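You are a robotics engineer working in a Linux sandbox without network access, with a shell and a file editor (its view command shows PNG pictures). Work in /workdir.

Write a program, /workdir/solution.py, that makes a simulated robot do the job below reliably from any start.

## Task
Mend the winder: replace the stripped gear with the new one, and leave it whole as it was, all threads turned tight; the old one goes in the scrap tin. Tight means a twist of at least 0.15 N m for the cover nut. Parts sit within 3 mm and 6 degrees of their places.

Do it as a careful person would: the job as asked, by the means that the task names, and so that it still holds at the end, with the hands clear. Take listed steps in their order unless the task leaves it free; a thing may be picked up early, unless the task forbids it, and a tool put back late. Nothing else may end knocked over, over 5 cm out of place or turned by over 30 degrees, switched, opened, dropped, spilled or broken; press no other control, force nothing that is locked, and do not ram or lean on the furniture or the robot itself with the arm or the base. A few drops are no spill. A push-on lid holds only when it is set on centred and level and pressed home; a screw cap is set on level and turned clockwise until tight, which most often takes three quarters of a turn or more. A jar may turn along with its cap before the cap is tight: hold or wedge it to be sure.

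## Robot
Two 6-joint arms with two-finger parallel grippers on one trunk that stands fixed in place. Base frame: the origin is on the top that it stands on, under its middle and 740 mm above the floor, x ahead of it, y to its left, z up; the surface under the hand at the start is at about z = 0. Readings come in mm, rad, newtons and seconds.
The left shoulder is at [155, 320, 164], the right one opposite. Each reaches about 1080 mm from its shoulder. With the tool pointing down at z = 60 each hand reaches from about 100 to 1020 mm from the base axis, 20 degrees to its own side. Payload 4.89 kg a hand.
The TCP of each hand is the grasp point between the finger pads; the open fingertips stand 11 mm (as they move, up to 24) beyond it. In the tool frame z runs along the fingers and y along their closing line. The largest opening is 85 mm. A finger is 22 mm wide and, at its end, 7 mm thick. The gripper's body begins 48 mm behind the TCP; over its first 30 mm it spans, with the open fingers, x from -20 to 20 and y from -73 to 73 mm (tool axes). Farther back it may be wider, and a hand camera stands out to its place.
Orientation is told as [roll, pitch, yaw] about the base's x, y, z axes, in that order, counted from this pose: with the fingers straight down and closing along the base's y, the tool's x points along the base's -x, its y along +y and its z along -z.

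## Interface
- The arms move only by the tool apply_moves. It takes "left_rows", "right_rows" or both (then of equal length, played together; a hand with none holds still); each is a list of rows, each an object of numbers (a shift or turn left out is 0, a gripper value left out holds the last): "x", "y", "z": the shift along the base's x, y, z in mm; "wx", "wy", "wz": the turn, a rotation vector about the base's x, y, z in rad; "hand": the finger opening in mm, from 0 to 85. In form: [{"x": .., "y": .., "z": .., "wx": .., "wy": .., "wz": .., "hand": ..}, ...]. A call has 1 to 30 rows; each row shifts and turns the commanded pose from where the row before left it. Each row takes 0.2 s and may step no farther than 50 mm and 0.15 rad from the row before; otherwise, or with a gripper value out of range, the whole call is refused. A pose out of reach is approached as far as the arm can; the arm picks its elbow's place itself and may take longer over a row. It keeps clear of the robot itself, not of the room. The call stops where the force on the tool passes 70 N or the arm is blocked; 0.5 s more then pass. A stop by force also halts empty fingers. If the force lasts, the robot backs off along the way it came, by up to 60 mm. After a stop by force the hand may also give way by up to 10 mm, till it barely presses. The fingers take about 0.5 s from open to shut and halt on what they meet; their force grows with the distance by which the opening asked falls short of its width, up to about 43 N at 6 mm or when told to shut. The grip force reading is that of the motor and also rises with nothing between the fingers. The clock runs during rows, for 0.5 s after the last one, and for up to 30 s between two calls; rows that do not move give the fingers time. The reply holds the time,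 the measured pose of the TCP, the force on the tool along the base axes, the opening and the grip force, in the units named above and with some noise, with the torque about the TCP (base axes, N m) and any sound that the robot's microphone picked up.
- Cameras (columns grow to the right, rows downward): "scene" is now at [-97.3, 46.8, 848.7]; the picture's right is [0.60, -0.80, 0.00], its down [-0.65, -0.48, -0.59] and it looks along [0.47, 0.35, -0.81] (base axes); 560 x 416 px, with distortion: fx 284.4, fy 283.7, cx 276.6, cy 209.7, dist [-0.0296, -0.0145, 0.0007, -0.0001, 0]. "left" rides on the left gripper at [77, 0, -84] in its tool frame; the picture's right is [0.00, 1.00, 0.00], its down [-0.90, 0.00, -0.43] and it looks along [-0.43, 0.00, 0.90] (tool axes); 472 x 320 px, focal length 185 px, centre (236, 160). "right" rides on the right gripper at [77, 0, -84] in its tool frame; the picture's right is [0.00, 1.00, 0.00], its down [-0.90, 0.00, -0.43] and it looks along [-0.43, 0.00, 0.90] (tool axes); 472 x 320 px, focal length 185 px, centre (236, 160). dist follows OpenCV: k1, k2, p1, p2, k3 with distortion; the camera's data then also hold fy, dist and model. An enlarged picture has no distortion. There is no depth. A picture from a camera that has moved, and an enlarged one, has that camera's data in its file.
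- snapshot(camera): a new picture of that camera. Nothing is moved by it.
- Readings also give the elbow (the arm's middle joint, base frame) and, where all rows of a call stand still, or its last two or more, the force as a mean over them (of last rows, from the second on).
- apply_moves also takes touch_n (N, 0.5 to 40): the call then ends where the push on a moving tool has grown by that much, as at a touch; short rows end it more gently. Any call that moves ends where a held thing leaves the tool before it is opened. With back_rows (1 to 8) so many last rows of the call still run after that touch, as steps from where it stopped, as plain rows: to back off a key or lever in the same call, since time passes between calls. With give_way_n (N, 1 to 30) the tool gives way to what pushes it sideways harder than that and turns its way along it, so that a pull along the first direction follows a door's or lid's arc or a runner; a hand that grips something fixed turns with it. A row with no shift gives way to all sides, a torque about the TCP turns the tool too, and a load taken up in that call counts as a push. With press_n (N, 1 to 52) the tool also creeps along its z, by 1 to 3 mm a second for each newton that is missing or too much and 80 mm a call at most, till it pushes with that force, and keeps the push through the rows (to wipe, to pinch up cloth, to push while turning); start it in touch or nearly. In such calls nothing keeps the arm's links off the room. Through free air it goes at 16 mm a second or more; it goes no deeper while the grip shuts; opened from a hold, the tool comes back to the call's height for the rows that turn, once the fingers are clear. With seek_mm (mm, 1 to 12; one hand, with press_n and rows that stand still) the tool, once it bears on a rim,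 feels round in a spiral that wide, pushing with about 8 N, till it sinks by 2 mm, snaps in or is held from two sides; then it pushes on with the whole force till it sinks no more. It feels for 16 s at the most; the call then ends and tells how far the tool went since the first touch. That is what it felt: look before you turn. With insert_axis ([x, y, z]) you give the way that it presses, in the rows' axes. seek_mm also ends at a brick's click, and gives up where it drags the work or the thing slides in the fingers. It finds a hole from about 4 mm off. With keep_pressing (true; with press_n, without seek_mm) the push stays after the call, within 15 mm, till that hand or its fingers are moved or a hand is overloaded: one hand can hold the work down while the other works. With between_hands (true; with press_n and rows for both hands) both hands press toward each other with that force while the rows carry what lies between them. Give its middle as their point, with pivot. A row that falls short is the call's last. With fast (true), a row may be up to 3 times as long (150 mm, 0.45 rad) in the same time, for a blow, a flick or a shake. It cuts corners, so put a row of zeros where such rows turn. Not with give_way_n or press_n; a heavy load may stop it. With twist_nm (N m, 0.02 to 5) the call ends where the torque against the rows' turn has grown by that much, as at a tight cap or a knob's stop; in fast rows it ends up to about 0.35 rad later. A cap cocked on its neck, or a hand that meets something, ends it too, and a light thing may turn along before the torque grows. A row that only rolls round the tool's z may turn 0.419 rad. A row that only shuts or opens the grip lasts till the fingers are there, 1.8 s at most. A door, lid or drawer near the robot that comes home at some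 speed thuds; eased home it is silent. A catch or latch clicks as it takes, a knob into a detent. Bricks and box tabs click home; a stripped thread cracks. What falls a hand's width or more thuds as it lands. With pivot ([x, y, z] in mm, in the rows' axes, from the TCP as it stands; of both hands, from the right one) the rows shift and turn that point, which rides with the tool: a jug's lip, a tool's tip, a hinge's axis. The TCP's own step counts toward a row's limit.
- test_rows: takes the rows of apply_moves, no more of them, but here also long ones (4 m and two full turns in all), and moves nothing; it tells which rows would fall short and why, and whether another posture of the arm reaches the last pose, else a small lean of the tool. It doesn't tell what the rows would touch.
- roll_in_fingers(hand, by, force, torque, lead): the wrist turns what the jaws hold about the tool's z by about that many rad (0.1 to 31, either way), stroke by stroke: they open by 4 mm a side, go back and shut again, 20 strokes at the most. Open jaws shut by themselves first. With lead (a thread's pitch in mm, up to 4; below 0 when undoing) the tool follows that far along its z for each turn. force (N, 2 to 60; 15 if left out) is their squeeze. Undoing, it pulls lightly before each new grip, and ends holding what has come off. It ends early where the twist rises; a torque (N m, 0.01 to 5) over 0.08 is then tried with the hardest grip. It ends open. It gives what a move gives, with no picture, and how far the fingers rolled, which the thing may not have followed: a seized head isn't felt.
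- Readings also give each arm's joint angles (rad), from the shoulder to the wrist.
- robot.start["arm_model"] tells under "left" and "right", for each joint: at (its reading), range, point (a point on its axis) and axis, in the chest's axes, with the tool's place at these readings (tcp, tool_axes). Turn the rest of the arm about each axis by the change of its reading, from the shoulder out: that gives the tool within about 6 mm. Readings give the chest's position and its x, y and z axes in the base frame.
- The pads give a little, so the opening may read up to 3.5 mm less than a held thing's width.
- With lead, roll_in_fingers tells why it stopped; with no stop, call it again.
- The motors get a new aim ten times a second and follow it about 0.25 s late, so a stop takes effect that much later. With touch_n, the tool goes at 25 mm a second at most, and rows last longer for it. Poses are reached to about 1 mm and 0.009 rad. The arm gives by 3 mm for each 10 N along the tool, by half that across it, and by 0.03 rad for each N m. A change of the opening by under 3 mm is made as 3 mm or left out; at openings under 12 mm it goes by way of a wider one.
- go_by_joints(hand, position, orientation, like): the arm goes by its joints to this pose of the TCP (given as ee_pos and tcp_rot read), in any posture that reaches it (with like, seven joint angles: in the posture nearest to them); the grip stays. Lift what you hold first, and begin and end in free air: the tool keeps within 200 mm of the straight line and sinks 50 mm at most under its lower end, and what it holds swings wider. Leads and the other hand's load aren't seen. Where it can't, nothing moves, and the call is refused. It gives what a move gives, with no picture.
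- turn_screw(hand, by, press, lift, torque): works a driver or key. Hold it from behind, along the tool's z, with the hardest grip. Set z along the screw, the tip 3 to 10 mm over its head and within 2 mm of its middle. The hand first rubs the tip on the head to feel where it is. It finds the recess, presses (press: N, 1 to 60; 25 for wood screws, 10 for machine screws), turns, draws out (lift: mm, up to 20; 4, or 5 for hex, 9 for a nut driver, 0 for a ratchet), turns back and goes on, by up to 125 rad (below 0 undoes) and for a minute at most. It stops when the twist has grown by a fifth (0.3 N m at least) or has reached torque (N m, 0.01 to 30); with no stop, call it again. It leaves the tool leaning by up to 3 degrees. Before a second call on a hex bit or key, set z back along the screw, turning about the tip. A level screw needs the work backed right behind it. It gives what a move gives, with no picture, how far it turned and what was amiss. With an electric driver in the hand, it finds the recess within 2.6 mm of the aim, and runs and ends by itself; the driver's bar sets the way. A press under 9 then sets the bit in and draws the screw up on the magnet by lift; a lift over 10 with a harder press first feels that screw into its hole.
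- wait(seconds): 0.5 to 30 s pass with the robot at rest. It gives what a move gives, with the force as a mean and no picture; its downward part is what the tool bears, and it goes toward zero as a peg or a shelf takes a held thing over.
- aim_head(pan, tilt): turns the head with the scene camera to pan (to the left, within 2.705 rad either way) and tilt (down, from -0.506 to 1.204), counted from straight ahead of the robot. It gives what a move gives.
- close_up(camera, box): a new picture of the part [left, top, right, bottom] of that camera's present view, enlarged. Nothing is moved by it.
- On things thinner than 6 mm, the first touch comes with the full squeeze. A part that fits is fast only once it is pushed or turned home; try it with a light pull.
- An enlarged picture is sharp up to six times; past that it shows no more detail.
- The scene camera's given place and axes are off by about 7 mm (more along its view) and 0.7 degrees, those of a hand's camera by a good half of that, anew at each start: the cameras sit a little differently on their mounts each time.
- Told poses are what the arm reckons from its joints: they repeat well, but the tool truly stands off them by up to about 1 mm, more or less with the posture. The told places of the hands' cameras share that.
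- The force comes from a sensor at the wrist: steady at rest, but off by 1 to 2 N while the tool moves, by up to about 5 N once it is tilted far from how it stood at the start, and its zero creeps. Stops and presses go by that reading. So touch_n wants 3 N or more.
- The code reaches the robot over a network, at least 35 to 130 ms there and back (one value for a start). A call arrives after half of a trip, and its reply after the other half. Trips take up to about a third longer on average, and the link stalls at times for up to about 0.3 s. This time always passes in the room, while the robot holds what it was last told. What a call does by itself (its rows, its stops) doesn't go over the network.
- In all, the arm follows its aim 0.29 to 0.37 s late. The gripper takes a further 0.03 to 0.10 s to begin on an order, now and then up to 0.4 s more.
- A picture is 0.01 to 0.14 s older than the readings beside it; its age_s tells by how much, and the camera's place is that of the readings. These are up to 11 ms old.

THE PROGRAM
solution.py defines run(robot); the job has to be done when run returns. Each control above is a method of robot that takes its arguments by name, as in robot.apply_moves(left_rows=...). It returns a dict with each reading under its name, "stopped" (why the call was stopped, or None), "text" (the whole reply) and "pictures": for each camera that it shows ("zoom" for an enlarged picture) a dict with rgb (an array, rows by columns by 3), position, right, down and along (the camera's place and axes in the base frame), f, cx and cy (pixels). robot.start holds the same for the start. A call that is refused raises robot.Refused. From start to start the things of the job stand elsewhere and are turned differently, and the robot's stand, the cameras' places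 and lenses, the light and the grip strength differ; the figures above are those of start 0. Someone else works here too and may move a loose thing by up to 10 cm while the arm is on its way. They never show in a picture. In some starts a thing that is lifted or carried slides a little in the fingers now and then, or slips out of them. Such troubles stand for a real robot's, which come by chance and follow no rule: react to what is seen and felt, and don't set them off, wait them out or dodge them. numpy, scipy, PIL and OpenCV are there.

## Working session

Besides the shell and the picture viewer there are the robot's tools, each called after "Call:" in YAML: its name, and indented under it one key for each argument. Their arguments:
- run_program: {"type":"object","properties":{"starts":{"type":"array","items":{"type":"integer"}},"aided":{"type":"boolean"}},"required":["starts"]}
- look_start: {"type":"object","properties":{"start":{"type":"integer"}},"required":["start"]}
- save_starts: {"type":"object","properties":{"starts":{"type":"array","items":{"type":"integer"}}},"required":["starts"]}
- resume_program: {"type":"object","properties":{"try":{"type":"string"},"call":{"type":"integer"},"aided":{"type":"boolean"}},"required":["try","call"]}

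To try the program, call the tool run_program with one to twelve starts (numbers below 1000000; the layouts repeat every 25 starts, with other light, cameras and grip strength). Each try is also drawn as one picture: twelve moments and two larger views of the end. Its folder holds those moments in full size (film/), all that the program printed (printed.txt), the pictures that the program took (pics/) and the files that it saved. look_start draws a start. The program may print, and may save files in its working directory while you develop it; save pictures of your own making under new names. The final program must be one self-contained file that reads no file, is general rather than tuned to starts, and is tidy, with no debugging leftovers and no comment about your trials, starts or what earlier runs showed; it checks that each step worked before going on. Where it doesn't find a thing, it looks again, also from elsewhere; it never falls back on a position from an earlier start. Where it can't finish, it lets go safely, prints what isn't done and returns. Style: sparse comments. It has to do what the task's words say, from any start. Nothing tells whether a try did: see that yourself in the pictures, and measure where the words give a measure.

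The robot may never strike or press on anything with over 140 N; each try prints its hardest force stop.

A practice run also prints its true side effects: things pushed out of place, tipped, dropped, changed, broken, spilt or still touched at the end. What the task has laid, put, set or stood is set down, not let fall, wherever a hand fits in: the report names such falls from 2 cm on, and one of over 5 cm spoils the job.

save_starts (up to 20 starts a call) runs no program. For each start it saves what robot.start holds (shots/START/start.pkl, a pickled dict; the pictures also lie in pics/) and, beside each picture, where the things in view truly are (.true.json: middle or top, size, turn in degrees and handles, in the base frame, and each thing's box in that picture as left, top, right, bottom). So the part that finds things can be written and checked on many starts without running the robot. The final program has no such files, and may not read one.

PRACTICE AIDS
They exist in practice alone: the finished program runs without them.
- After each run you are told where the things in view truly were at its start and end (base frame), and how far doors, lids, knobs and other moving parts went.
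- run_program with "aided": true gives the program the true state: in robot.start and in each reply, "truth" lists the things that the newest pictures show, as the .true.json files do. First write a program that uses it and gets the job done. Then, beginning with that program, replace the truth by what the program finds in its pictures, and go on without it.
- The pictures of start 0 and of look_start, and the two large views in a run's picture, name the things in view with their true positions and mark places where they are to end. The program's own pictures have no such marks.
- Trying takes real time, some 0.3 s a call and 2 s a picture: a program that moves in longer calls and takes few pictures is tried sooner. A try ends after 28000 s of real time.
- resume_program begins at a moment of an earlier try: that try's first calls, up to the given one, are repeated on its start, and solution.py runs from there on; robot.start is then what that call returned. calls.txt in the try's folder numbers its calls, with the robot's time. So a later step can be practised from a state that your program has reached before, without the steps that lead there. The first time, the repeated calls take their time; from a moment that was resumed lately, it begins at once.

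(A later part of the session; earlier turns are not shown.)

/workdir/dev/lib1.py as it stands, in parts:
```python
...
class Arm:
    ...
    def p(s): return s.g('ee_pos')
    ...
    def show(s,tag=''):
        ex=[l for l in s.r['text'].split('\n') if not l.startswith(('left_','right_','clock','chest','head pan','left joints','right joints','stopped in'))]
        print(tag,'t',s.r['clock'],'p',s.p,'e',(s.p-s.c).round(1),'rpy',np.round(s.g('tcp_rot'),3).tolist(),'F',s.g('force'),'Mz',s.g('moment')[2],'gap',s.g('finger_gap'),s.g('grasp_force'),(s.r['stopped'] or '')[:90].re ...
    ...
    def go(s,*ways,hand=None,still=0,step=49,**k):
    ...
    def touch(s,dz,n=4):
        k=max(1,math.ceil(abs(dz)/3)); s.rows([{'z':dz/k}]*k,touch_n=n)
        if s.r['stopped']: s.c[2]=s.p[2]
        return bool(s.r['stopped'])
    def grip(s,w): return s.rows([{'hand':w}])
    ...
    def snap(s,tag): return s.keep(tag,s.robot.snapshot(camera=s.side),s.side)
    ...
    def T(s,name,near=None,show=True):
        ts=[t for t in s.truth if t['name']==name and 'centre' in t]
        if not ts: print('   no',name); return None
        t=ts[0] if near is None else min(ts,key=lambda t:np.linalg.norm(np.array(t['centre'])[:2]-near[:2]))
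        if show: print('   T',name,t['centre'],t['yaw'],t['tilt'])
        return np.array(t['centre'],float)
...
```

Call:
run_program:
  starts: [0,1,2,4]
  aided: true

```text
start 0: the program ran to its end; ended at 197 s after 125 calls; force stops 0; side effects: winder worn is still touched; picture: runs/010_start0/film.png
truly, at the start (base frame, mm): crank wheel middle [310.0, 170.0, 46.0], turned -90.0 degrees; spindle pinion middle [310.0, 290.0, 43.0], turned -90.0 degrees; gear middle [363.0, 36.0, 11.0], turned 36.0 degrees; gear cover middle [310.0, 267.0, 55.0], turned -90.0 degrees; cover nut middle [256.0, 250.0, 58.0], turned -90.0 degrees; cover nut middle [364.0, 250.0, 58.0], turned -90.0 degrees; winding core middle [310.0, 290.0, 91.0], turned -90.0 degrees; stripped gear middle [310.0, 250.0, 31.0], turned -90.0 degrees; scrap tin top [346.0, 542.0, 4.0], turned -62.0 degrees; leaflet middle [632.0, 275.0, 133.0], turned -92.0 degrees; ball winder middle [310.0, 235.0, 55.0], turned -90.0 degrees; scrap tin middle [346.0, 542.0, 12.0], turned -62.0 degrees; practice yarn middle [690.0, 600.0, 44.0], turned -76.0 degrees; spares box middle [690.0, 790.0, 60.0], turned -86.0 degrees
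truly, at the end (base frame, mm): crank wheel middle [310.0, 170.0, 46.0], turned -90.0 degrees; spindle pinion middle [310.0, 290.0, 43.0], turned -90.0 degrees; gear middle [363.0, 36.0, 11.0], turned 36.0 degrees; gear cover middle [229.0, 59.0, 12.0], turned -90.0 degrees; cover nut middle [179.0, 191.0, 10.0], turned -72.0 degrees; cover nut middle [440.0, 271.0, 10.0], turned -74.0 degrees; winding core middle [249.0, -50.0, 39.0], turned -90.0 degrees; stripped gear middle [399.0, 38.0, 122.0], turned 180.0 degrees; ball winder middle [310.0, 235.0, 55.0], turned -90.0 degrees; leaflet middle [632.0, 275.0, 133.0], turned -92.0 degrees; spares box middle [690.0, -320.0, 60.0], turned -93.0 degrees
 0.   1.7 -0.7] rpy [0.0, -0.002, 2.723] F [-0.1 -0.5  0. ] Mz 0.03 gap 26.8 43.4  
stroke t 130.6 p [255.9 250.2  78.1] e [ 0.2  1.5 -0.3] rpy [-0.002, 0.002, 2.719] F [ 0.7 -0.3 -2.4] Mz -0.03 gap 26.8 19.9  
stroke t 138.4 p [256.1 250.2  79.7] e [0.4 1.5 0.2] rpy [-0.001, 0.002, 2.721] F [-0.5 -0.1  0.1] Mz -0.03 gap 26.8 20.6  
stroke t 146.2 p [255.9 250.4  80.8] e [0.2 1.7 0.1] rpy [0.002, 0.0, 2.719] F [0.  0.  0.1] Mz -0.03 gap 26.8 20.0  
stroke t 153.7 p [255.9 250.3  82.4] e [0.2 1.6 0.6] rpy [0.003, 0.0, 2.721] F [ 0.3 -0.5  0.3] Mz -0.02 gap 26.4 20.9  
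held t 154.8 p [255.9 250.3  82.3] e [0.2 1.6 0. ] rpy [0.002, 0.0, 2.719] F [ 0.4 -0.1  0.2] Mz -0.02 gap 26.4 21.0 row 2 (left): the force on the tool changed by as much as was asked; the c 
stroke t 163.6 p [255.9 250.4  82.9] e [ 0.2  1.7 -0.1] rpy [0.003, 0.003, 2.723] F [-0.3  0.5  0.1] Mz 0.0 gap 25.6 16.5  
free t 164.7 p [255.7 250.5  88.1] e [0.  1.8 0.1] rpy [0.003, 0.003, 2.721] F [ 0.   0.2 -0.4] Mz -0.01 gap 25.6 16.5  
   T cover nut [255.0, 251.0, 94.0] -72.0 0
nut down t 173.0 p [179.8 191.5  28.2] e [-0.2  1.5  0. ] rpy [0.002, 0.002, 0.003] F [0.1 0.  0.9] Mz 0.02 gap 25.6 16.7 row 4 (left): the force on the tool changed by as much as was asked; the c 
   T cover nut [179.0, 191.0, 10.0] -72.0 0
   T gear cover [310.0, 268.0, 54.0] -90.0 1
at tab t 179.3 p [309.3 246.5  75.8] e [-0.7  2.5 -0.2] rpy [0.004, 0.005, 1.576] F [-0.1 -0.1  0.1] Mz 0.01 gap 35.2 0.1  
tab t 180.4 p [309.4 246.5  75.9] e [-0.6  2.5 -0.1] rpy [0.0, 0.005, 1.576] F [0.3 0.2 0.1] Mz 0.01 gap 12.0 42.8  
lift t 181.6 p [309.6 246.5 106.3] e [-0.4  2.5  0.3] rpy [0.003, 0.005, 1.576] F [-0.3  0.  -1.1] Mz 0.0 gap 12.0 42.7  
   T gear cover [309.0, 268.0, 85.0] -90.0 1
cover down t 185.3 p [229.7  37.9  33.8] e [-0.3  1.9  0. ] rpy [0.004, 0.005, 1.576] F [ 0.3 -0.4 -1.1] Mz -0.01 gap 12.0 42.6 row 4 (left): the force on the tool changed by as much as was asked; the c 
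   T gear cover [229.0, 59.0, 12.0] -90.0 0
   T stripped gear [310.0, 250.0, 31.0] -90.0 0
at hub t 190.5 p [309.2 253.1  58.4] e [-0.8  2.1  0.4] rpy [0.005, 0.003, 1.576] F [-0.2  0.3  0.1] Mz 0.02 gap 34.8 0.1  
hub t 191.6 p [309.8 253.1  58.5] e [-0.2  2.1  0.5] rpy [0.0, 0.005, 1.576] F [ 2.8  0.4 -0.1] Mz 0.01 gap 18.8 43.3  
lift t 193.1 p [309.4 253.2 110.2] e [-0.6  2.2  0.2] rpy [0.003, 0.003, 1.576] F [-0.2 -0.5 -0.6] Mz -0.01 gap 18.8 43.1  
   T stripped gear [309.0, 250.0, 83.0] -90.0 0
   T gear [363.0, 36.0, 11.0] 36.0 0

start 1: the program ran to its end; ended at 207 s after 126 calls; force stops 0; side effects: winder worn is still touched; picture: runs/010_start1/film.png
truly, at the start (base frame, mm): crank wheel middle [310.0, 120.0, 46.0], turned -90.0 degrees; gear middle [452.0, 129.0, 11.0], turned -147.0 degrees; gear cover middle [310.0, 217.0, 55.0], turned -90.0 degrees; cover nut middle [256.0, 200.0, 58.0], turned -90.0 degrees; cover nut middle [364.0, 200.0, 58.0], turned -90.0 degrees; winding core middle [310.0, 240.0, 91.0], turned -90.0 degrees; stripped gear middle [310.0, 200.0, 31.0], turned -90.0 degrees; leaflet middle [639.0, 132.0, 133.0], turned -88.0 degrees; practice yarn middle [690.0, 550.0, 44.0], turned -76.0 degrees; ball winder middle [310.0, 185.0, 55.0], turned -90.0 degrees; spares box middle [690.0, 740.0, 60.0], turned -86.0 degrees; scrap tin middle [316.0, 507.0, 12.0], turned -118.0 degrees
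truly, at the end (base frame, mm): crank wheel middle [310.0, 120.0, 46.0], turned -90.0 degrees; spindle pinion middle [310.0, 240.0, 43.0], turned -90.0 degrees; gear middle [452.0, 129.0, 11.0], turned -147.0 degrees; gear cover middle [230.0, 10.0, 12.0], turned -90.0 degrees; cover nut middle [180.0, 141.0, 10.0], turned -71.0 degrees; cover nut middle [440.0, 221.0, 10.0], turned -70.0 degrees; winding core middle [369.0, -100.0, 39.0], turned -90.0 degrees; stripped gear middle [489.0, 131.0, 123.0], turned -180.0 degrees; leaflet middle [639.0, 132.0, 133.0], turned -88.0 degrees; ball winder middle [310.0, 185.0, 55.0], turned -90.0 degrees; spares box middle [690.0, -370.0, 60.0], turned -93.0 degrees; scrap tin middle [316.0, 507.0, 12.0], turned -118.0 degrees
.5] rpy [0.005, 0.0, 2.536] F [ 0.7 -0.3 -2.7] Mz -0.01 gap 26.7 43.0  
stroke t 134.5 p [256.3 200.   78.1] e [-0.   0.9 -0.3] rpy [0.004, 0.002, 2.538] F [-0.5  0.2 -0.4] Mz -0.02 gap 26.4 16.9  
stroke t 143.3 p [256.2 200.1  79.6] e [-0.1  1.   0.1] rpy [0.002, 0.0, 2.534] F [ 0.7 -0.4 -1.7] Mz -0.02 gap 26.1 20.1  
stroke t 152.4 p [256.5 199.9  81.4] e [0.2 0.8 0.7] rpy [0.005, 0.003, 2.539] F [ 1.7 -2.1 -1.1] Mz -0.01 gap 25.5 17.0  
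stroke t 160.5 p [256.  200.1  82.4] e [-0.3  1.   0.6] rpy [0.005, 0.001, 2.538] F [ 0.   0.3 -0.6] Mz -0.03 gap 25.5 19.2  
held t 161.7 p [256.  200.1  82.4] e [-0.3  1.   0. ] rpy [0.005, 0.001, 2.538] F [-0.3  0.1 -1.3] Mz 0.01 gap 25.5 18.8 row 2 (left): the force on the tool changed by as much as was asked; the c 
stroke t 170.5 p [256.3 200.3  82.9] e [-0.   1.2 -0.1] rpy [0.002, 0.001, 2.536] F [-0.2  0.1 -1.1] Mz 0.01 gap 25.5 20.1  
free t 171.7 p [256.  200.5  88.6] e [-0.3  1.4  0.6] rpy [0.002, 0.001, 2.536] F [ 0.1  0.3 -1.2] Mz 0.01 gap 25.5 20.6  
   T cover nut [256.0, 201.0, 94.0] -71.0 0
nut down t 180.4 p [180.  141.   28.3] e [0. 1. 0.] rpy [0.0, 0.004, 0.0] F [ 0.1  0.  -0.1] Mz 0.03 gap 25.5 19.7 row 4 (left): the force on the tool changed by as much as was asked; the c 
   T cover nut [180.0, 141.0, 10.0] -71.0 0
   T gear cover [310.0, 218.0, 54.0] -90.0 1
at tab t 187.3 p [309.1 195.5  76.3] e [-0.9  1.5  0.3] rpy [0.004, 0.003, 1.569] F [ 0.1 -0.1 -0.3] Mz 0.03 gap 35.1 0.1  
tab t 188.5 p [309.2 195.5  76.3] e [-0.8  1.5  0.3] rpy [0.002, 0.005, 1.569] F [ 0.2 -0.1 -0.2] Mz 0.03 gap 11.9 42.6  
lift t 189.8 p [309.5 196.1 106.4] e [-0.5  2.1  0.4] rpy [0.003, 0.005, 1.567] F [-0.3  0.2 -2. ] Mz 0.02 gap 11.9 42.6  
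   T gear cover [310.0, 218.0, 84.0] -90.0 1
cover down t 193.8 p [229.3 -12.1  33.9] e [-0.7  1.9  0. ] rpy [0.006, 0.0, 1.567] F [ 0.5 -0.2 -1.6] Mz 0.03 gap 11.9 42.4 row 5 (left): the force on the tool changed by as much as was asked; the c 
   T gear cover [230.0, 10.0, 12.0] -90.0 0
   T stripped gear [310.0, 200.0, 31.0] -90.0 0
at hub t 199.7 p [308.8 202.6  58.1] e [-1.2  1.6  0.1] rpy [0.005, 0.0, 1.567] F [-0.4  0.1 -0.4] Mz 0.03 gap 34.8 0.0  
hub t 200.8 p [309.5 202.7  58.3] e [-0.5  1.7  0.3] rpy [0.004, 0.002, 1.569] F [ 2.2 -0.6  0.2] Mz 0.04 gap 18.8 42.0  
lift t 202.4 p [309.4 202.9 109.3] e [-0.6  1.9 -0.7] rpy [0.005, 0.0, 1.568] F [ 0.1  0.1 -1.3] Mz 0.02 gap 18.8 42.8  
   T stripped gear [309.0, 200.0, 82.0] -90.0 0
   T gear [452.0, 129.0, 11.0] -147.0 0

start 2: the program ran to its end; ended at 216 s after 140 calls; force stops 0; side effects: none; picture: runs/010_start2/film.png
truly, at the start (base frame, mm): crank wheel middle [260.0, 170.0, 46.0], turned -90.0 degrees; gear middle [387.0, 176.0, 11.0], turned -85.0 degrees; gear cover middle [260.0, 267.0, 55.0], turned -90.0 degrees; cover nut middle [206.0, 250.0, 58.0], turned -90.0 degrees; cover nut middle [314.0, 250.0, 58.0], turned -90.0 degrees; winding core middle [260.0, 290.0, 91.0], turned -90.0 degrees; stripped gear middle [260.0, 250.0, 31.0], turned -90.0 degrees; scrap tin top [355.0, 493.0, 4.0], turned -121.0 degrees; scrap tin middle [355.0, 493.0, 12.0], turned -121.0 degrees; leaflet middle [553.0, 263.0, 133.0], turned -88.0 degrees; ball winder middle [260.0, 235.0, 55.0], turned -90.0 degrees; practice yarn middle [640.0, 600.0, 44.0], turned -76.0 degrees
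truly, at the end (base frame, mm): crank wheel middle [258.0, 167.0, 46.0], turned -88.0 degrees; spindle pinion middle [254.0, 287.0, 43.0], turned -88.0 degrees; gear middle [387.0, 176.0, 11.0], turned -85.0 degrees; gear cover middle [255.0, 265.0, 54.0], turned -88.0 degrees; cover nut middle [201.0, 245.0, 63.0], turned -90.0 degrees; cover nut middle [387.0, 272.0, 10.0], turned -73.0 degrees; winding core middle [320.0, -50.0, 39.0], turned -90.0 degrees; stripped gear middle [255.0, 247.0, 31.0], turned -88.0 degrees; scrap tin top [355.0, 493.0, 4.0], turned -121.0 degrees; leaflet middle [553.0, 263.0, 133.0], turned -88.0 degrees; ball winder middle [256.0, 232.0, 55.0], turned -88.0 degrees; spares box middle [640.0, -320.0, 60.0], turned -93.0 degrees; scrap tin middle [355.0, 493.0, 12.0], turned -121.0 degrees
on the tool changed by as much as was asked; the c 
stroke t 171.4 p [202.9 244.6  84.8] e [-4.3 -3.9 -0.5] rpy [-0.012, 0.004, -0.394] F [9.2 2.  0.2] Mz -0.02 gap 25.5 17.8  ["left hand out of reach, approached as far as the arm can: row 9 (row 9: the arm would meet the robot's body; short by 0.0 mm and 0.332 rad)"]
held t 172.5 p [202.1 244.5  84.8] e [-5.1 -4.   0. ] rpy [-0.014, 0.004, -0.389] F [ 1.5  0.9 -0.1] Mz 0.01 gap 25.5 17.6 row 2 (left): the force on the tool changed by as much as was asked; the c 
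stroke t 179.2 p [201.3 244.4  85.9] e [-5.9 -4.1 -0.5] rpy [-0.009, 0.007, -0.18] F [ 4.   6.8 -0.1] Mz -0.04 gap 26.8 17.9  ["left hand out of reach, approached as far as the arm can: row 9 (row 9: the arm would meet the robot's body; short by 0.0 mm and 0.105 rad)"]
held t 180.3 p [201.2 244.4  86. ] e [-6.  -4.1  0. ] rpy [-0.009, 0.007, -0.178] F [0.9 5.9 0.4] Mz -0.04 gap 26.5 16.9 row 2 (left): the force on the tool changed by as much as was asked; the c 
   T cover nut [201.0, 245.0, 63.0] -90.0 0
nut down t 191.7 p [197.5 247.   99.4] e [67.5 57.  78.4] rpy [-0.004, 0.012, 2.814] F [ 0.  -0.1  0.5] Mz 0.0 gap 34.1 0.1  
   T cover nut [201.0, 245.0, 63.0] -90.0 0
   T gear cover [255.0, 265.0, 54.0] -88.0 1
at tab t 197.2 p [198.9 246.1 189.1] e [-56.1   5.1 113.1] rpy [0.009, 0.012, 2.831] F [ 0.  -0.2  0.3] Mz 0.01 gap 34.8 0.1  ['left hand out of reach, approached as far as the arm can: row 1 (row 1: joint 6 at its end (1 is at the shoulder); short by 35.0 mm and 0.0 rad)']
tab t 198.6 p [198.9 246.  189.1] e [-56.1   5.  113.1] rpy [0.009, 0.012, 2.831] F [ 0.1 -0.5  0.5] Mz 0.01 gap 0.0 37.2  
lift t 199.8 p [199.2 246.9 219. ] e [-55.8   5.9 113. ] rpy [0.009, 0.012, 2.831] F [-0.3  0.3 -0.6] Mz -0.02 gap 0.0 37.1  
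   T gear cover [255.0, 265.0, 54.0] -88.0 1
cover down t 202.8 p [198.5 245.6 218.9] e [ 23.5 212.6 192.9] rpy [0.009, 0.012, 2.822] F [ 0.  -0.1  0.1] Mz 0.0 gap 0.0 37.1  
   T gear cover [255.0, 265.0, 54.0] -88.0 1
   T stripped gear [255.0, 247.0, 31.0] -88.0 0
at hub t 208.3 p [245.6 358.3 254.9] e [ -9.4 110.3 196.9] rpy [0.012, 0.007, 2.824] F [-0.2  0.2  0.5] Mz 0.0 gap 34.8 0.1  
hub t 209.5 p [245.6 358.4 254.8] e [ -9.4 110.4 196.8] rpy [0.012, 0.008, 2.824] F [-0.2  0.1  0.8] Mz 0.0 gap 0.0 37.3  
lift t 211.0 p [245.7 358.5 306.6] e [ -9.3 110.5 196.6] rpy [0.012, 0.008, 2.824] F [ 0.1 -0.2 -0.3] Mz -0.02 gap 0.0 36.5  
   T stripped gear [255.0, 247.0, 31.0] -88.0 0
   T gear [387.0, 176.0, 11.0] -85.0 0

start 4: the program ran to its end; ended at 199 s after 124 calls; force stops 0; side effects: winder worn is still touched; picture: runs/010_start4/film.png
truly, at the start (base frame, mm): crank wheel middle [310.0, 120.0, 46.0], turned -90.0 degrees; gear middle [149.0, 106.0, 11.0], turned -179.0 degrees; gear cover middle [310.0, 217.0, 55.0], turned -90.0 degrees; cover nut middle [256.0, 200.0, 58.0], turned -90.0 degrees; cover nut middle [364.0, 200.0, 58.0], turned -90.0 degrees; winding core middle [310.0, 240.0, 91.0], turned -90.0 degrees; stripped gear middle [310.0, 200.0, 31.0], turned -90.0 degrees; scrap tin top [228.0, 450.0, 4.0], turned -91.0 degrees; leaflet middle [628.0, 140.0, 133.0], turned -84.0 degrees; ball winder middle [310.0, 185.0, 55.0], turned -90.0 degrees; scrap tin middle [228.0, 450.0, 12.0], turned -91.0 degrees; practice yarn middle [690.0, 550.0, 44.0], turned -76.0 degrees
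truly, at the end (base frame, mm): crank wheel middle [310.0, 120.0, 46.0], turned -90.0 degrees; spindle pinion middle [310.0, 240.0, 43.0], turned -90.0 degrees; gear middle [149.0, 106.0, 11.0], turned -179.0 degrees; gear cover middle [230.0, 10.0, 12.0], turned -90.0 degrees; cover nut middle [440.0, 141.0, 10.0], turned -67.0 degrees; cover nut middle [440.0, 221.0, 10.0], turned -68.0 degrees; winding core middle [370.0, -100.0, 39.0], turned -90.0 degrees; stripped gear middle [187.0, 108.0, 123.0], turned -180.0 degrees; scrap tin top [228.0, 450.0, 4.0], turned -91.0 degrees; ball winder middle [310.0, 185.0, 55.0], turned -90.0 degrees; scrap tin middle [228.0, 450.0, 12.0], turned -91.0 degrees; spares box middle [690.0, -370.0, 60.0], turned -93.0 degrees; leaflet middle [628.0, 140.0, 133.0], turned -84.0 degrees
p [255.9 200.1  77.4] e [ 0.2  1.  -0.4] rpy [-0.004, 0.003, 2.541] F [-0.4 -1.3 -2.5] Mz 0.0 gap 26.7 57.9  
stroke t 127.8 p [256.2 199.7  78.8] e [ 0.5  0.6 -0.2] rpy [0.002, 0.003, 2.538] F [ 0.7  0.  -0.2] Mz 0.02 gap 26.5 21.9  
stroke t 136.5 p [255.9 200.   81.2] e [0.2 0.9 1.1] rpy [-0.003, 0.0, 2.533] F [ 0.4 -0.5  0.2] Mz -0.02 gap 25.9 21.7  
stroke t 144.5 p [255.7 200.   82.1] e [-0.   0.9  0.8] rpy [0.003, 0.003, 2.536] F [-0.4 -0.1 -0.2] Mz -0.02 gap 25.7 15.5  
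stroke t 153.1 p [256.2 200.   83.2] e [0.5 0.9 0.8] rpy [0.005, 0.002, 2.536] F [ 0.6  0.3 -0.7] Mz 0.03 gap 25.9 20.3  
held t 154.2 p [256.  200.   83.6] e [0.3 0.9 0. ] rpy [0.001, 0.002, 2.536] F [-1.8  0.6  0.5] Mz 0.01 gap 25.7 19.7 row 2 (left): the force on the tool changed by as much as was asked; the c 
stroke t 163.7 p [256.1 200.1  82.8] e [ 0.4  1.  -0.8] rpy [0.0, 0.0, 2.541] F [ 0.   0.1 -0.5] Mz 0.0 gap 26.5 21.4  
free t 164.8 p [255.7 200.1  87.1] e [-0.   1.  -1.5] rpy [0.0, 0.0, 2.538] F [ 0.4 -0.2 -0.2] Mz 0.0 gap 26.5 21.6  
   T cover nut [256.0, 201.0, 93.0] -66.0 0
nut down t 173.4 p [440.7 140.9  27.3] e [0.7 0.9 0. ] rpy [-0.002, -0.002, -0.002] F [ 0.3 -0.1  0.9] Mz 0.01 gap 25.9 21.0 row 4 (left): the force on the tool changed by as much as was asked; the c 
   T cover nut [440.0, 141.0, 10.0] -67.0 0
   T gear cover [310.0, 218.0, 54.0] -90.0 1
at tab t 180.0 p [310.  195.7  76.2] e [0.  1.7 0.2] rpy [0.0, 0.0, 1.571] F [0.3 0.2 0.5] Mz 0.01 gap 35.1 0.1  
tab t 181.1 p [309.9 195.8  76.3] e [-0.1  1.8  0.3] rpy [0.0, 0.0, 1.571] F [0.5 0.2 0.6] Mz 0.0 gap 11.9 57.4  
lift t 182.2 p [310.5 196.3 106.3] e [0.5 2.3 0.3] rpy [0.0, 0.0, 1.571] F [ 0.3  0.2 -1.1] Mz 0.0 gap 11.9 57.9  
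   T gear cover [310.0, 218.0, 84.0] -90.0 1
cover down t 186.0 p [230.4 -12.1  34.2] e [0.4 1.9 0. ] rpy [0.0, -0.002, 1.571] F [0.5 0.1 0.2] Mz 0.0 gap 11.9 58.0 row 4 (left): the force on the tool changed by as much as was asked; the c 
   T gear cover [230.0, 10.0, 12.0] -90.0 0
   T stripped gear [310.0, 200.0, 31.0] -90.0 0
at hub t 191.4 p [310.2 202.6  57.8] e [ 0.2  1.6 -0.2] rpy [0.001, -0.003, 1.571] F [ 0.6 -0.1  0. ] Mz 0.0 gap 34.8 0.0  
hub t 192.5 p [310.3 202.6  57.8] e [ 0.3  1.6 -0.2] rpy [0.001, -0.002, 1.571] F [0.4 0.2 0.2] Mz 0.0 gap 18.9 57.3  
lift t 194.0 p [310.3 202.8 109.7] e [ 0.3  1.8 -0.3] rpy [0.001, -0.002, 1.571] F [ 0.8  0.  -0.5] Mz 0.0 gap 18.9 58.3  
   T stripped gear [310.0, 200.0, 83.0] -90.0 0
   T gear [149.0, 106.0, 11.0] -179.0 0
```

```bash
cd /workdir; head -32 runs/010_start0/printed.txt | cut -c1-170; for s in 1 2 4; do echo; grep -A1 -E "^pull" runs/010_start$s/printed.txt | cut -c1-170 | tail -4; done; grep -E "^stroke|at nut" runs/010_start2/printed.txt | cut -c1-330 | sed -n '2p;8,10p'
```

```text
row 1 steps farther than a row can; nothing moved
core t 17.8 p [309.5 291.3 104.4] e [-0.5  1.3  0.4] rpy [0.0, 0.0, -1.569] F [-0.2  0.1  0.1] Mz 0.01 gap 33.1 43.5  
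R over t 22.3 p [310.1 229.9  96.2] e [ 0.1 -0.6 -0.3] rpy [0.548, 0.0, 0.0] F [0.5 0.4 0. ] Mz 0.04 gap 0.0 28.2  
R touch t 23.8 p [310.1 229.8  88.6] e [ 0.1 -0.7  0. ] rpy [0.549, 0.002, 0.0] F [0.6 1.1 0.9] Mz 0.03 gap 0.0 28.5 row 5 (right): the force on the tool changed by as mu
R press t 25.1 p [310.  229.7  88.5] e [ 0.  -0.8  4.9] rpy [0.555, 0.0, 0.0] F [-1.2 -1.7 10.3] Mz 0.03 gap 0.0 28.0  
pull t 26.3 p [309.5 291.3 105.1] e [-0.5  1.3 -2.9] rpy [0.002, 0.002, -1.569] F [ 1.7  0.  -9. ] Mz 0.01 gap 33.1 43.2  
    RF [-1.4, -1.5, 10.6]
pull t 27.4 p [309.5 291.3 105.2] e [-0.5  1.3 -6.8] rpy [0.002, 0.002, -1.569] F [  4.9  -0.4 -21.2] Mz 0.02 gap 33.1 42.6  
    RF [-1.7, -1.6, 10.6]
pull t 28.5 p [309.8 291.5 116.4] e [-0.2  1.5  0.4] rpy [0.0, 0.0, -1.569] F [-0.1  0.5 -1. ] Mz 0.01 gap 33.1 43.4  ['heard: pop']
    RF [-1.2, -1.3, 10.4]
   T winding core [309.0, 290.0, 122.0] -90.0 1
   T ball winder [310.0, 235.0, 55.0] -90.0 0
core down t 38.5 p [249.5 -48.9  52.2] e [-0.5  1.1  0. ] rpy [0.0, 0.0, -1.569] F [0.1 0.3 0.3] Mz 0.02 gap 33.1 42.8 row 4 (left): the force on the tool changed by as m
   T winding core [249.0, -50.0, 39.0] -90.0 0
   T cover nut [364.0, 250.0, 58.0] -90.0 0
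at nut t 49.7 p [364.3 250.   75.4] e [-0.4  1.4 -1.3] rpy [0.002, 0.002, -2.978] F [-0.1  0.2  0.4] Mz 0.0 gap 37.6 0.1  
stroke t 53.6 p [364.3 250.2  76.6] e [-0.4  1.6 -1.2] rpy [0.0, 0.004, 2.761] F [0.  0.2 0.8] Mz -0.02 gap 26.4 42.1  
stroke t 61.5 p [364.6 250.3  77.9] e [-0.1  1.7 -1.1] rpy [0.0, 0.002, 2.761] F [ 0.1  0.2 -1.4] Mz -0.03 gap 26.8 19.8  
stroke t 69.3 p [364.7 250.3  79.5] e [ 0.   1.7 -0.6] rpy [0.0, 0.004, 2.758] F [0.  0.1 0.5] Mz -0.02 gap 26.8 20.3  
stroke t 78.0 p [364.8 250.2  80.7] e [ 0.1  1.6 -0.6] rpy [0.0, 0.002, 2.759] F [ 0.8  0.1 -4.2] Mz 0.01 gap 26.8 19.9  
stroke t 86.6 p [364.7 250.2  82.5] e [0.  1.6 0.1] rpy [0.002, 0.002, 2.759] F [ 0.2  0.3 -0.1] Mz -0.02 gap 26.4 20.3  
held t 87.6 p [364.7 250.2  82.5] e [0.  1.6 0. ] rpy [0.0, 0.002, 2.759] F [-0.3  0.3 -0.7] Mz 0.01 gap 26.4 20.2 row 2 (left): the force on the tool changed by as much 
stroke t 96.3 p [364.6 250.3  83.5] e [-0.1  1.7 -0.1] rpy [0.003, 0.0, 2.763] F [ 0.  -0.3 -0.3] Mz 0.0 gap 25.9 20.7  
free t 97.3 p [364.2 250.2  88.2] e [-0.5  1.6 -0.4] rpy [0.003, 0.0, 2.761] F [-0.6  0.4 -0.2] Mz -0.01 gap 25.9 20.0  
   T cover nut [363.0, 252.0, 93.0] -75.0 0
nut down t 105.6 p [440.5 271.8  28.5] e [0.5 1.8 0. ] rpy [0.002, 0.0, -0.002] F [ 0.5 -0.1  1. ] Mz 0.02 gap 25.9 19.8 row 4 (left): the force on the tool changed by as
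   T cover nut [440.0, 271.0, 10.0] -74.0 0
   T cover nut [256.0, 250.0, 58.0] -90.0 0
at nut t 117.0 p [255.5 250.6  75.3] e [-0.2  1.9 -0.8] rpy [0.0, 0.002, -3.021] F [-0.1 -0.2  0.1] Mz 0.01 gap 37.2 0.1  
stroke t 121.8 p [255.7 250.4  76.5] e [ 0.   1.7 -0.7] rpy [0.0, -0.002, 2.723] F [-0.1 -0.5  0. ] Mz 0.03 gap 26.8 43.4  
stroke t 130.6 p [255.9 250.2  78.1] e [ 0.2  1.5 -0.3] rpy [-0.002, 0.002, 2.719] F [ 0.7 -0.3 -2.4] Mz -0.03 gap 26.8 19.9  

pull t 27.6 p [309.4 241.2 105.3] e [-0.6  1.2 -2.7] rpy [0.002, 0.0, -1.571] F [ 1.9  0.2 -9. ] Mz 0.0 gap 33.1 42.8  
    RF [-1.4, -1.5, 12.7]
pull t 28.8 p [309.4 241.3 112.6] e [-0.6  1.3  0.6] rpy [0.002, 0.001, -1.571] F [ 0.3  0.5 -0.8] Mz 0.0 gap 33.1 43.1  ['heard: pop']
    RF [-1.6, -1.3, 12.5]

pull t 28.4 p [259.2 291.8 105.1] e [-0.8  1.8 -6.9] rpy [0.004, -0.004, -1.569] F [  6.3  -0.2 -19.7] Mz -0.01 gap 33.3 45.7  
    RF [-0.7, -2.4, 13.1]
pull t 29.6 p [259.4 292.  116.2] e [-0.6  2.   0.2] rpy [0.0, -0.002, -1.569] F [ 0.1  0.5 -0.4] Mz -0.02 gap 33.3 45.8  ['heard: pop']
    RF [-2.1, 0.7, 12.6]

pull t 27.5 p [309.7 241.3 105.2] e [-0.3  1.3 -6.8] rpy [0.001, -0.002, -1.569] F [  5.4  -1.1 -21.7] Mz 0.01 gap 33.2 57.8  
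    RF [-1.7, -2.5, 10.4]
pull t 28.6 p [310.  241.3 116.4] e [0.  1.3 0.4] rpy [0.001, 0.0, -1.569] F [-0.1 -0.3 -0.8] Mz 0.01 gap 33.2 57.7  ['heard: pop']
    RF [-1.9, -2.1, 9.9]
stroke t 56.4 p [313.1 250.1  77.1] e [-1.   1.9 -0.4] rpy [0.0, -0.001, 2.751] F [ 3.6  1.7 -0.4] Mz -0.03 gap 26.5 45.8  
at nut t 122.5 p [204.9 250.6  75. ] e [-2.3  2.1 -1.1] rpy [0.0, -0.002, -3.056] F [-0.2  0.1  0.7] Mz 0.0 gap 37.2 0.0  
stroke t 125.1 p [205.7 249.7  75.8] e [-1.5  1.2 -1.4] rpy [0.006, -0.004, -0.566] F [ 2.  -3.9  0.3] Mz -0.03 gap 26.8 45.8  ["left hand out of reach, approached as far as the arm can: row 8 (row 8: the arm would meet the robot's body; short by 0.0 mm and 0.384 rad)"]
stroke t 130.6 p [205.5 249.5  76.1] e [-1.7  1.  -2.3] rpy [0.003, 0.0, -0.56] F [5.8 8.5 0.2] Mz -0.03 gap 26.5 17.1  ["left hand out of reach, approached as far as the arm can: row 8 (row 8: the arm would meet the robot's body; short by 0.0 mm and 0.122 rad)"]
```

```bash
cd /workdir; cat > dev/pm.py <<'EOF'
import sys,cv2,numpy as np,glob,pickle
def load(pat): return [(f,pickle.load(open(f,'rb'))) for f in sorted(glob.glob('/workdir/runs/'+pat+'.pkl'))]
def sheet(ims,cols=3,scale=1,out='/workdir/pics/a.png'):
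    o=[]
    for n,im in ims:
        im=cv2.resize(im,(int(472*scale),int(320*scale)),interpolation=cv2.INTER_AREA).copy()
        cv2.putText(im,n,(3,14),0,.45,(0,255,255),1); o.append(im)
    while len(o)%cols: o.append(np.zeros_like(o[0]))
    cv2.imwrite(out,np.vstack([np.hstack(o[i:i+cols]) for i in range(0,len(o),cols)]))
def name(f): return f.split('/')[-2].split('_')[1][5:]+':'+f.split('/')[-1][1:-4]
if __name__=='__main__':
    d=sys.argv[1]; fs=[]
    for t in sys.argv[2].split(','): fs+=load(d+'/v*_'+t)
    sheet([(name(f),p['rgb'][:,:,::-1]) for f,p in fs],int(sys.argv[3]) if len(sys.argv)>3 else 3,float(sys.argv[4]) if len(sys.argv)>4 else 1,*sys.argv[5:6])
EOF
python3 dev/pm.py 010_start0 survey0,survey1,cal1z,hold,nutheldz,studz,coverheld,oldz,oldheldz,pinz,newz,coverz 4 .8
```

```text
(no output)
```

View /workdir/pics/a.png

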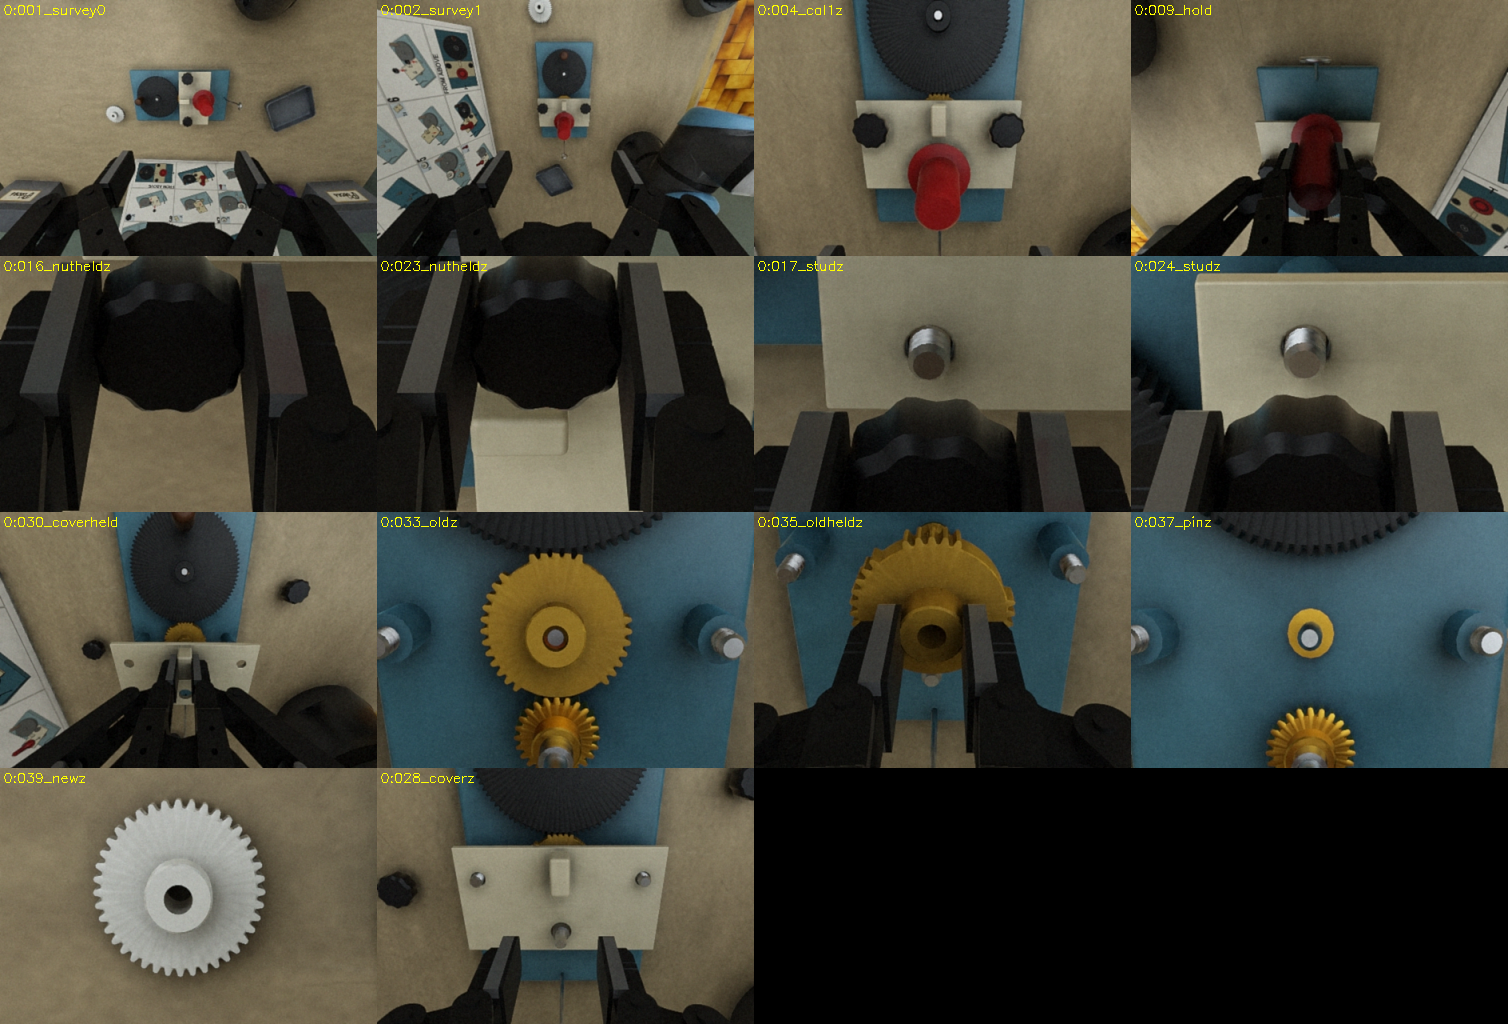

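```bash
cd /workdir
cat > dev/e6.py <<'EOF'
import re
def run(robot):
    L=Arm(robot,'left'); R=Arm(robot,'right')
    def ok(A,p,yaw,zt=200):
        d=np.array(p)-A.c
        t=robot.test_rows(**{A.side+'_rows':[dict(z=zt-A.c[2],wz=yaw-A.yaw),dict(x=d[0],y=d[1]),dict(z=p[2]-zt)]})
        if not hasattr(ok,'k'): ok.k=1; print([k for k in t])
        t=t['text']
        if 'every row' in t: return '.'
        rows=re.search(r'row ([\d, ]+)\(',t).group(1)
        return ('B' if 'body' in t else 'J') if '3' in rows else 'b'
    yaws=np.arange(-3,3.01,.5)
    for p in [(206,250,76),(206,250,130),(260,250,58),(260,290,104),(256,250,76),(82,195,36),(142,258,36),(176,161,36),(117,106,36),(149,106,36),(105,27,36),(116,-29,36),(228,450,40),(242,415,40),(250,402,40),(200,420,40),(160,220,36),(130,180,28)]:
        print(p,''.join(ok(L,p,y) for y in yaws))
    for p in [(82,195,36),(142,258,36),(105,27,36),(116,-29,36),(206,250,76)]:
        print('R',p,''.join(ok(R,p,y) for y in yaws[::2]))
    N=np.array([364.3,152.])
    y0=L.yaw-L.q6-2.88
    L.go([*N,82]); L.rows([{'wz':(y0-L.yaw)/8}]*8); L.show('at')
    L.rows([{'hand':23}]+[{'wz':.41,'z':.082}]*14); L.rows([{'hand':34}]+[{'wz':-.41}]*14); L.rows([{'hand':23}]+[{'wz':.41,'z':.082}]*14)
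    print('stopped',L.touch(5,5)); L.rows([{'z':8}]); L.show('off'); L.snap('a'); L.T('cover nut',N)
    L.rows([{'x':1}]); L.touch(-20); L.show('touch'); L.snap('a'); L.T('cover nut',N)
    L.rows([{'z':-1.5},{'z':0},{'z':0}]); L.show('press'); L.snap('a'); L.T('cover nut',N)
    for i in range(4):
        L.rows([{'wz':-.41,'z':-.082}]*(3 if i<2 else 4),twist_nm=.2); L.show('on'); L.snap('a'); L.T('cover nut',N)
    for i in range(4):
        L.rows([{'hand':34}]+[{'wz':.41}]*14)
        L.rows([{'hand':23}]+[{'wz':-.41,'z':-.082}]*14,twist_nm=.2); L.show('stroke'); L.snap('a'); L.T('cover nut',N)
    L.rows([{'hand':34}]+[{'wz':.41}]*14); L.grip(0)
    L.rows([{'wz':-.2,'z':-.04}]*28,twist_nm=.12); L.show('slow'); L.snap('a'); L.T('cover nut',N)
    if L.q6<-1.5: L.rows([{'hand':34}]+[{'wz':.41}]*7); L.grip(0)
    for i in range(14):
        L.rows([{'wz':-.1},{'z':0},{'z':0}]); L.show('tight'); 
        if i%3==2: L.snap('a'); L.T('cover nut',N)
    L.T('ball winder')
EOF
cat dev/lib1.py dev/e6.py > solution.py
```

```text
(no output)
```

Call:
resume_program:
  try: "runs/007_start5"
  call: 47
  aided: true

```text
start 5: the program ran to its end; ended at 320 s after 324 calls; force stops 0; side effects: winder nut is still touched; picture: runs/011_start5/film.png
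truly, at the start (base frame, mm): crank wheel middle [310.0, 70.0, 46.0], turned -90.0 degrees; gear middle [181.0, -79.0, 11.0], turned 135.0 degrees; gear cover middle [310.0, 167.0, 55.0], turned -90.0 degrees; cover nut middle [256.0, 150.0, 58.0], turned -90.0 degrees; cover nut middle [364.0, 150.0, 58.0], turned -90.0 degrees; winding core middle [310.0, 190.0, 91.0], turned -90.0 degrees; stripped gear middle [310.0, 150.0, 31.0], turned -90.0 degrees; scrap tin top [365.0, 361.0, 4.0], turned -83.0 degrees; spares box middle [690.0, 690.0, 60.0], turned -86.0 degrees; practice yarn middle [690.0, 500.0, 44.0], turned -76.0 degrees; leaflet middle [634.0, 183.0, 133.0], turned -88.0 degrees; scrap tin middle [365.0, 361.0, 12.0], turned -83.0 degrees; ball winder middle [310.0, 135.0, 55.0], turned -90.0 degrees
truly, at the end (base frame, mm): crank wheel middle [310.0, 73.0, 46.0], turned -90.0 degrees; gear middle [181.0, -79.0, 11.0], turned 135.0 degrees; gear cover middle [310.0, 170.0, 55.0], turned -90.0 degrees; cover nut middle [257.0, 153.0, 58.0], turned -86.0 degrees; cover nut middle [365.0, 153.0, 58.0], turned 115.0 degrees; winding core middle [420.0, -48.0, 39.0], turned -90.0 degrees; scrap tin top [365.0, 361.0, 4.0], turned -83.0 degrees; ball winder middle [310.0, 138.0, 55.0], turned -90.0 degrees; scrap tin middle [365.0, 361.0, 12.0], turned -83.0 degrees; leaflet middle [634.0, 183.0, 133.0], turned -88.0 degrees; spares box middle [690.0, -420.0, 60.0], turned -93.0 degrees
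8] rpy [-0.017, 0.007, 3.03] F [ 0.8 -0.9  0.8] Mz 0.05 gap 25.9 17.1  
   T cover nut [365.0, 153.0, 60.0] -9.0 0
stroke t 289.5 p [364.6 151.8  76.1] e [-0.7 -0.2 -1.1] rpy [-0.017, 0.009, 3.03] F [-4.5 -0.8  0.3] Mz 0.04 gap 25.9 17.3  
   T cover nut [365.0, 153.0, 59.0] 28.0 0
slow t 300.4 p [364.6 152.   75. ] e [-0.7  0.  -1. ] rpy [-0.017, 0.009, -1.803] F [-0.5  0.4  0.1] Mz -0.1 gap 25.9 41.2 row 24 (left): the torque grew by the amount asked; the commanded pose is  
   T cover nut [365.0, 153.0, 58.0] 147.0 0
tight t 301.9 p [364.5 152.   75. ] e [-0.8  0.  -1. ] rpy [-0.014, 0.012, -1.895] F [ 1.8 -1.   0.3] Mz 0.25 gap 25.9 40.3  
tight t 303.2 p [364.5 152.   75. ] e [-0.8  0.  -1. ] rpy [-0.01, 0.012, -1.984] F [ 0.8 -0.2  0.7] Mz 0.16 gap 25.7 41.0  
tight t 304.6 p [364.5 152.1  75. ] e [-0.8  0.1 -1. ] rpy [-0.012, 0.015, -2.084] F [-0.3 -0.1  2.3] Mz 0.32 gap 25.7 40.8  
   T cover nut [365.0, 153.0, 58.0] 133.0 0
tight t 306.2 p [364.6 152.1  75. ] e [-0.7  0.1 -1. ] rpy [-0.012, 0.014, -2.18] F [ 0.2 -0.7  0. ] Mz 0.47 gap 25.7 41.1  
tight t 307.6 p [364.6 152.1  74.9] e [-0.7  0.1 -1.1] rpy [-0.016, 0.012, -2.28] F [-1.4 -0.1  0.2] Mz 0.53 gap 25.9 40.6  
tight t 308.9 p [364.7 152.1  74.9] e [-0.6  0.1 -1.1] rpy [-0.012, 0.016, -2.379] F [-1.4  1.4  1.2] Mz 0.6 gap 25.9 41.2  
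   T cover nut [365.0, 153.0, 58.0] 119.0 0
tight t 310.4 p [364.7 152.1  74.9] e [-0.6  0.1 -1.1] rpy [-0.014, 0.014, -2.484] F [-0.2 -0.6 -0.1] Mz 0.49 gap 26.4 40.6  
tight t 311.7 p [364.9 152.2  74.8] e [-0.4  0.2 -1.2] rpy [-0.012, 0.017, -2.585] F [0.3 0.8 0.6] Mz 0.42 gap 26.9 41.2  
tight t 313.1 p [365.  152.2  74.7] e [-0.3  0.2 -1.3] rpy [-0.012, 0.011, -2.684] F [ 1.7 -1.1  0.4] Mz 0.25 gap 26.9 40.4  
   T cover nut [365.0, 153.0, 58.0] 116.0 0
tight t 314.5 p [365.1 152.1  74.7] e [-0.2  0.1 -1.3] rpy [-0.016, 0.014, -2.787] F [-0.2  0.   0.6] Mz 0.2 gap 26.9 40.9  
tight t 316.0 p [365.4 152.1  74.6] e [ 0.1  0.1 -1.4] rpy [-0.012, 0.016, -2.892] F [0.1 0.3 0.6] Mz 0.17 gap 26.4 41.4  
tight t 317.3 p [365.5 152.   74.6] e [ 0.2  0.  -1.4] rpy [-0.017, 0.017, -2.986] F [ 0.9  0.  -0.2] Mz 0.29 gap 25.7 40.5  
   T cover nut [365.0, 153.0, 58.0] 116.0 0
tight t 318.8 p [364.9 151.9  74.6] e [-0.4 -0.1 -1.4] rpy [-0.014, 0.016, -3.082] F [-1.1 -0.9  0.3] Mz 0.41 gap 25.9 40.8  
tight t 320.1 p [365.1 151.9  74.6] e [-0.2 -0.1 -1.4] rpy [-0.014, 0.016, 3.103] F [ 0.4  0.2 -0.3] Mz 0.46 gap 26.4 40.8  
   T ball winder [310.0, 138.0, 55.0] -90.0 0
```

```bash
cd /workdir; head -46 runs/011*/printed.txt | cut -c1-200
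```

```text
['stopped', 'text', 'every row is in reach', 'truth', 'pictures']
(206, 250, 76) .....BB.....J
(206, 250, 130) ............J
(260, 250, 58) ............J
(260, 290, 104) ............b
(256, 250, 76) ............J
(82, 195, 36) BBBBBBBBBBBJJ
(142, 258, 36) BBBBBBBBBBBBJ
(176, 161, 36) ...........JJ
(117, 106, 36) ...........JJ
(149, 106, 36) ...........JJ
(105, 27, 36) ..........JJJ
(116, -29, 36) ..........JJJ
(228, 450, 40) JJBBBBBBBBBBJ
(242, 415, 40) JJBBBBBBBBBBJ
(250, 402, 40) JJBBBBBBBBBBJ
(200, 420, 40) JJBBBBBBBBBBJ
(160, 220, 36) BBBBBBBBBBBBJ
(130, 180, 28) ......BBBB.JJ
R (82, 195, 36) JJJJJJJ
R (142, 258, 36) JJJJJJJ
R (105, 27, 36) JJB..Bb
R (116, -29, 36) JJ....b
R (206, 250, 76) JJJJJJJ
at t 230.4 p [364.2 152.1  82.2] e [-0.1  0.1  0.2] rpy [-0.018, 0.01, 3.03] F [-0.5  0.2  1. ] Mz 0.02 gap 38.4 0.1  
stopped False
off t 245.2 p [364.  151.9  98.2] e [-0.3 -0.1  0.9] rpy [-0.019, 0.01, 2.489] F [0.5 0.6 0.2] Mz -0.01 gap 26.9 19.3  
   T cover nut [364.0, 153.0, 79.0] -137.0 0
touch t 248.2 p [364.6 151.6  84.4] e [-0.7 -0.4  0. ] rpy [-0.018, 0.009, 2.491] F [ 0.  -0.4  0.5] Mz 0.05 gap 26.9 19.2 row 7 (left): the force on the tool changed by as much as was asked; the c 
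   T cover nut [365.0, 153.0, 65.0] -137.0 0
press t 249.7 p [364.7 151.6  84.4] e [-0.6 -0.4  1.5] rpy [-0.018, 0.007, 2.491] F [-3.5 -0.5  3.7] Mz 0.04 gap 26.9 19.4  
   T cover nut [365.0, 153.0, 64.0] -137.0 0
on t 251.1 p [364.1 151.7  84.1] e [-1.2 -0.3  1.4] rpy [-0.017, 0.007, 1.26] F [-3.6  0.9  3.8] Mz 0.03 gap 26.4 18.8  
   T cover nut [365.0, 153.0, 64.0] 153.0 0
on t 252.6 p [363.9 152.2  84. ] e [-1.4  0.2  1.6] rpy [-0.012, 0.009, 0.033] F [-4.6  3.2  4.4] Mz 0.05 gap 26.4 18.9  
   T cover nut [365.0, 153.0, 64.0] 82.0 0
on t 254.2 p [364.7 152.3  83.3] e [-0.6  0.3  1.2] rpy [-0.018, 0.012, -1.608] F [-2.3  4.5  4.3] Mz 0.06 gap 26.4 19.4  
   T cover nut [365.0, 153.0, 64.0] -12.0 0
on t 255.9 p [364.6 151.6  83.1] e [-0.7 -0.4  1.3] rpy [-0.018, 0.01, 3.026] F [-3.5 -0.8  4.5] Mz 0.05 gap 26.4 19.7  
   T cover nut [365.0, 153.0, 63.0] -107.0 0
stroke t 264.6 p [364.8 151.7  80.7] e [-0.5 -0.3  0.1] rpy [-0.019, 0.009, 3.032] F [-0.7 -0.9  0.7] Mz 0.05 gap 25.9 18.9  
   T cover nut [365.0, 153.0, 62.0] -77.0 0
stroke t 273.1 p [365.3 151.8  79.4] e [ 0.  -0.2 -0.1] rpy [-0.019, 0.009, 3.03] F [-0.3 -0.3  3.6] Mz 0.04 gap 25.9 18.8  
   T cover nut [365.0, 153.0, 61.0] -44.0 0
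stroke t 281.3 p [365.  151.8  77.5] e [-0.3 -0.2 -0.8] rpy [-0.017, 0.007, 3.03] F [ 0.8 -0.9  0.8] Mz 0.05 gap 25.9 17.1  
   T cover nut [365.0, 153.0, 60.0] -9.0 0
```

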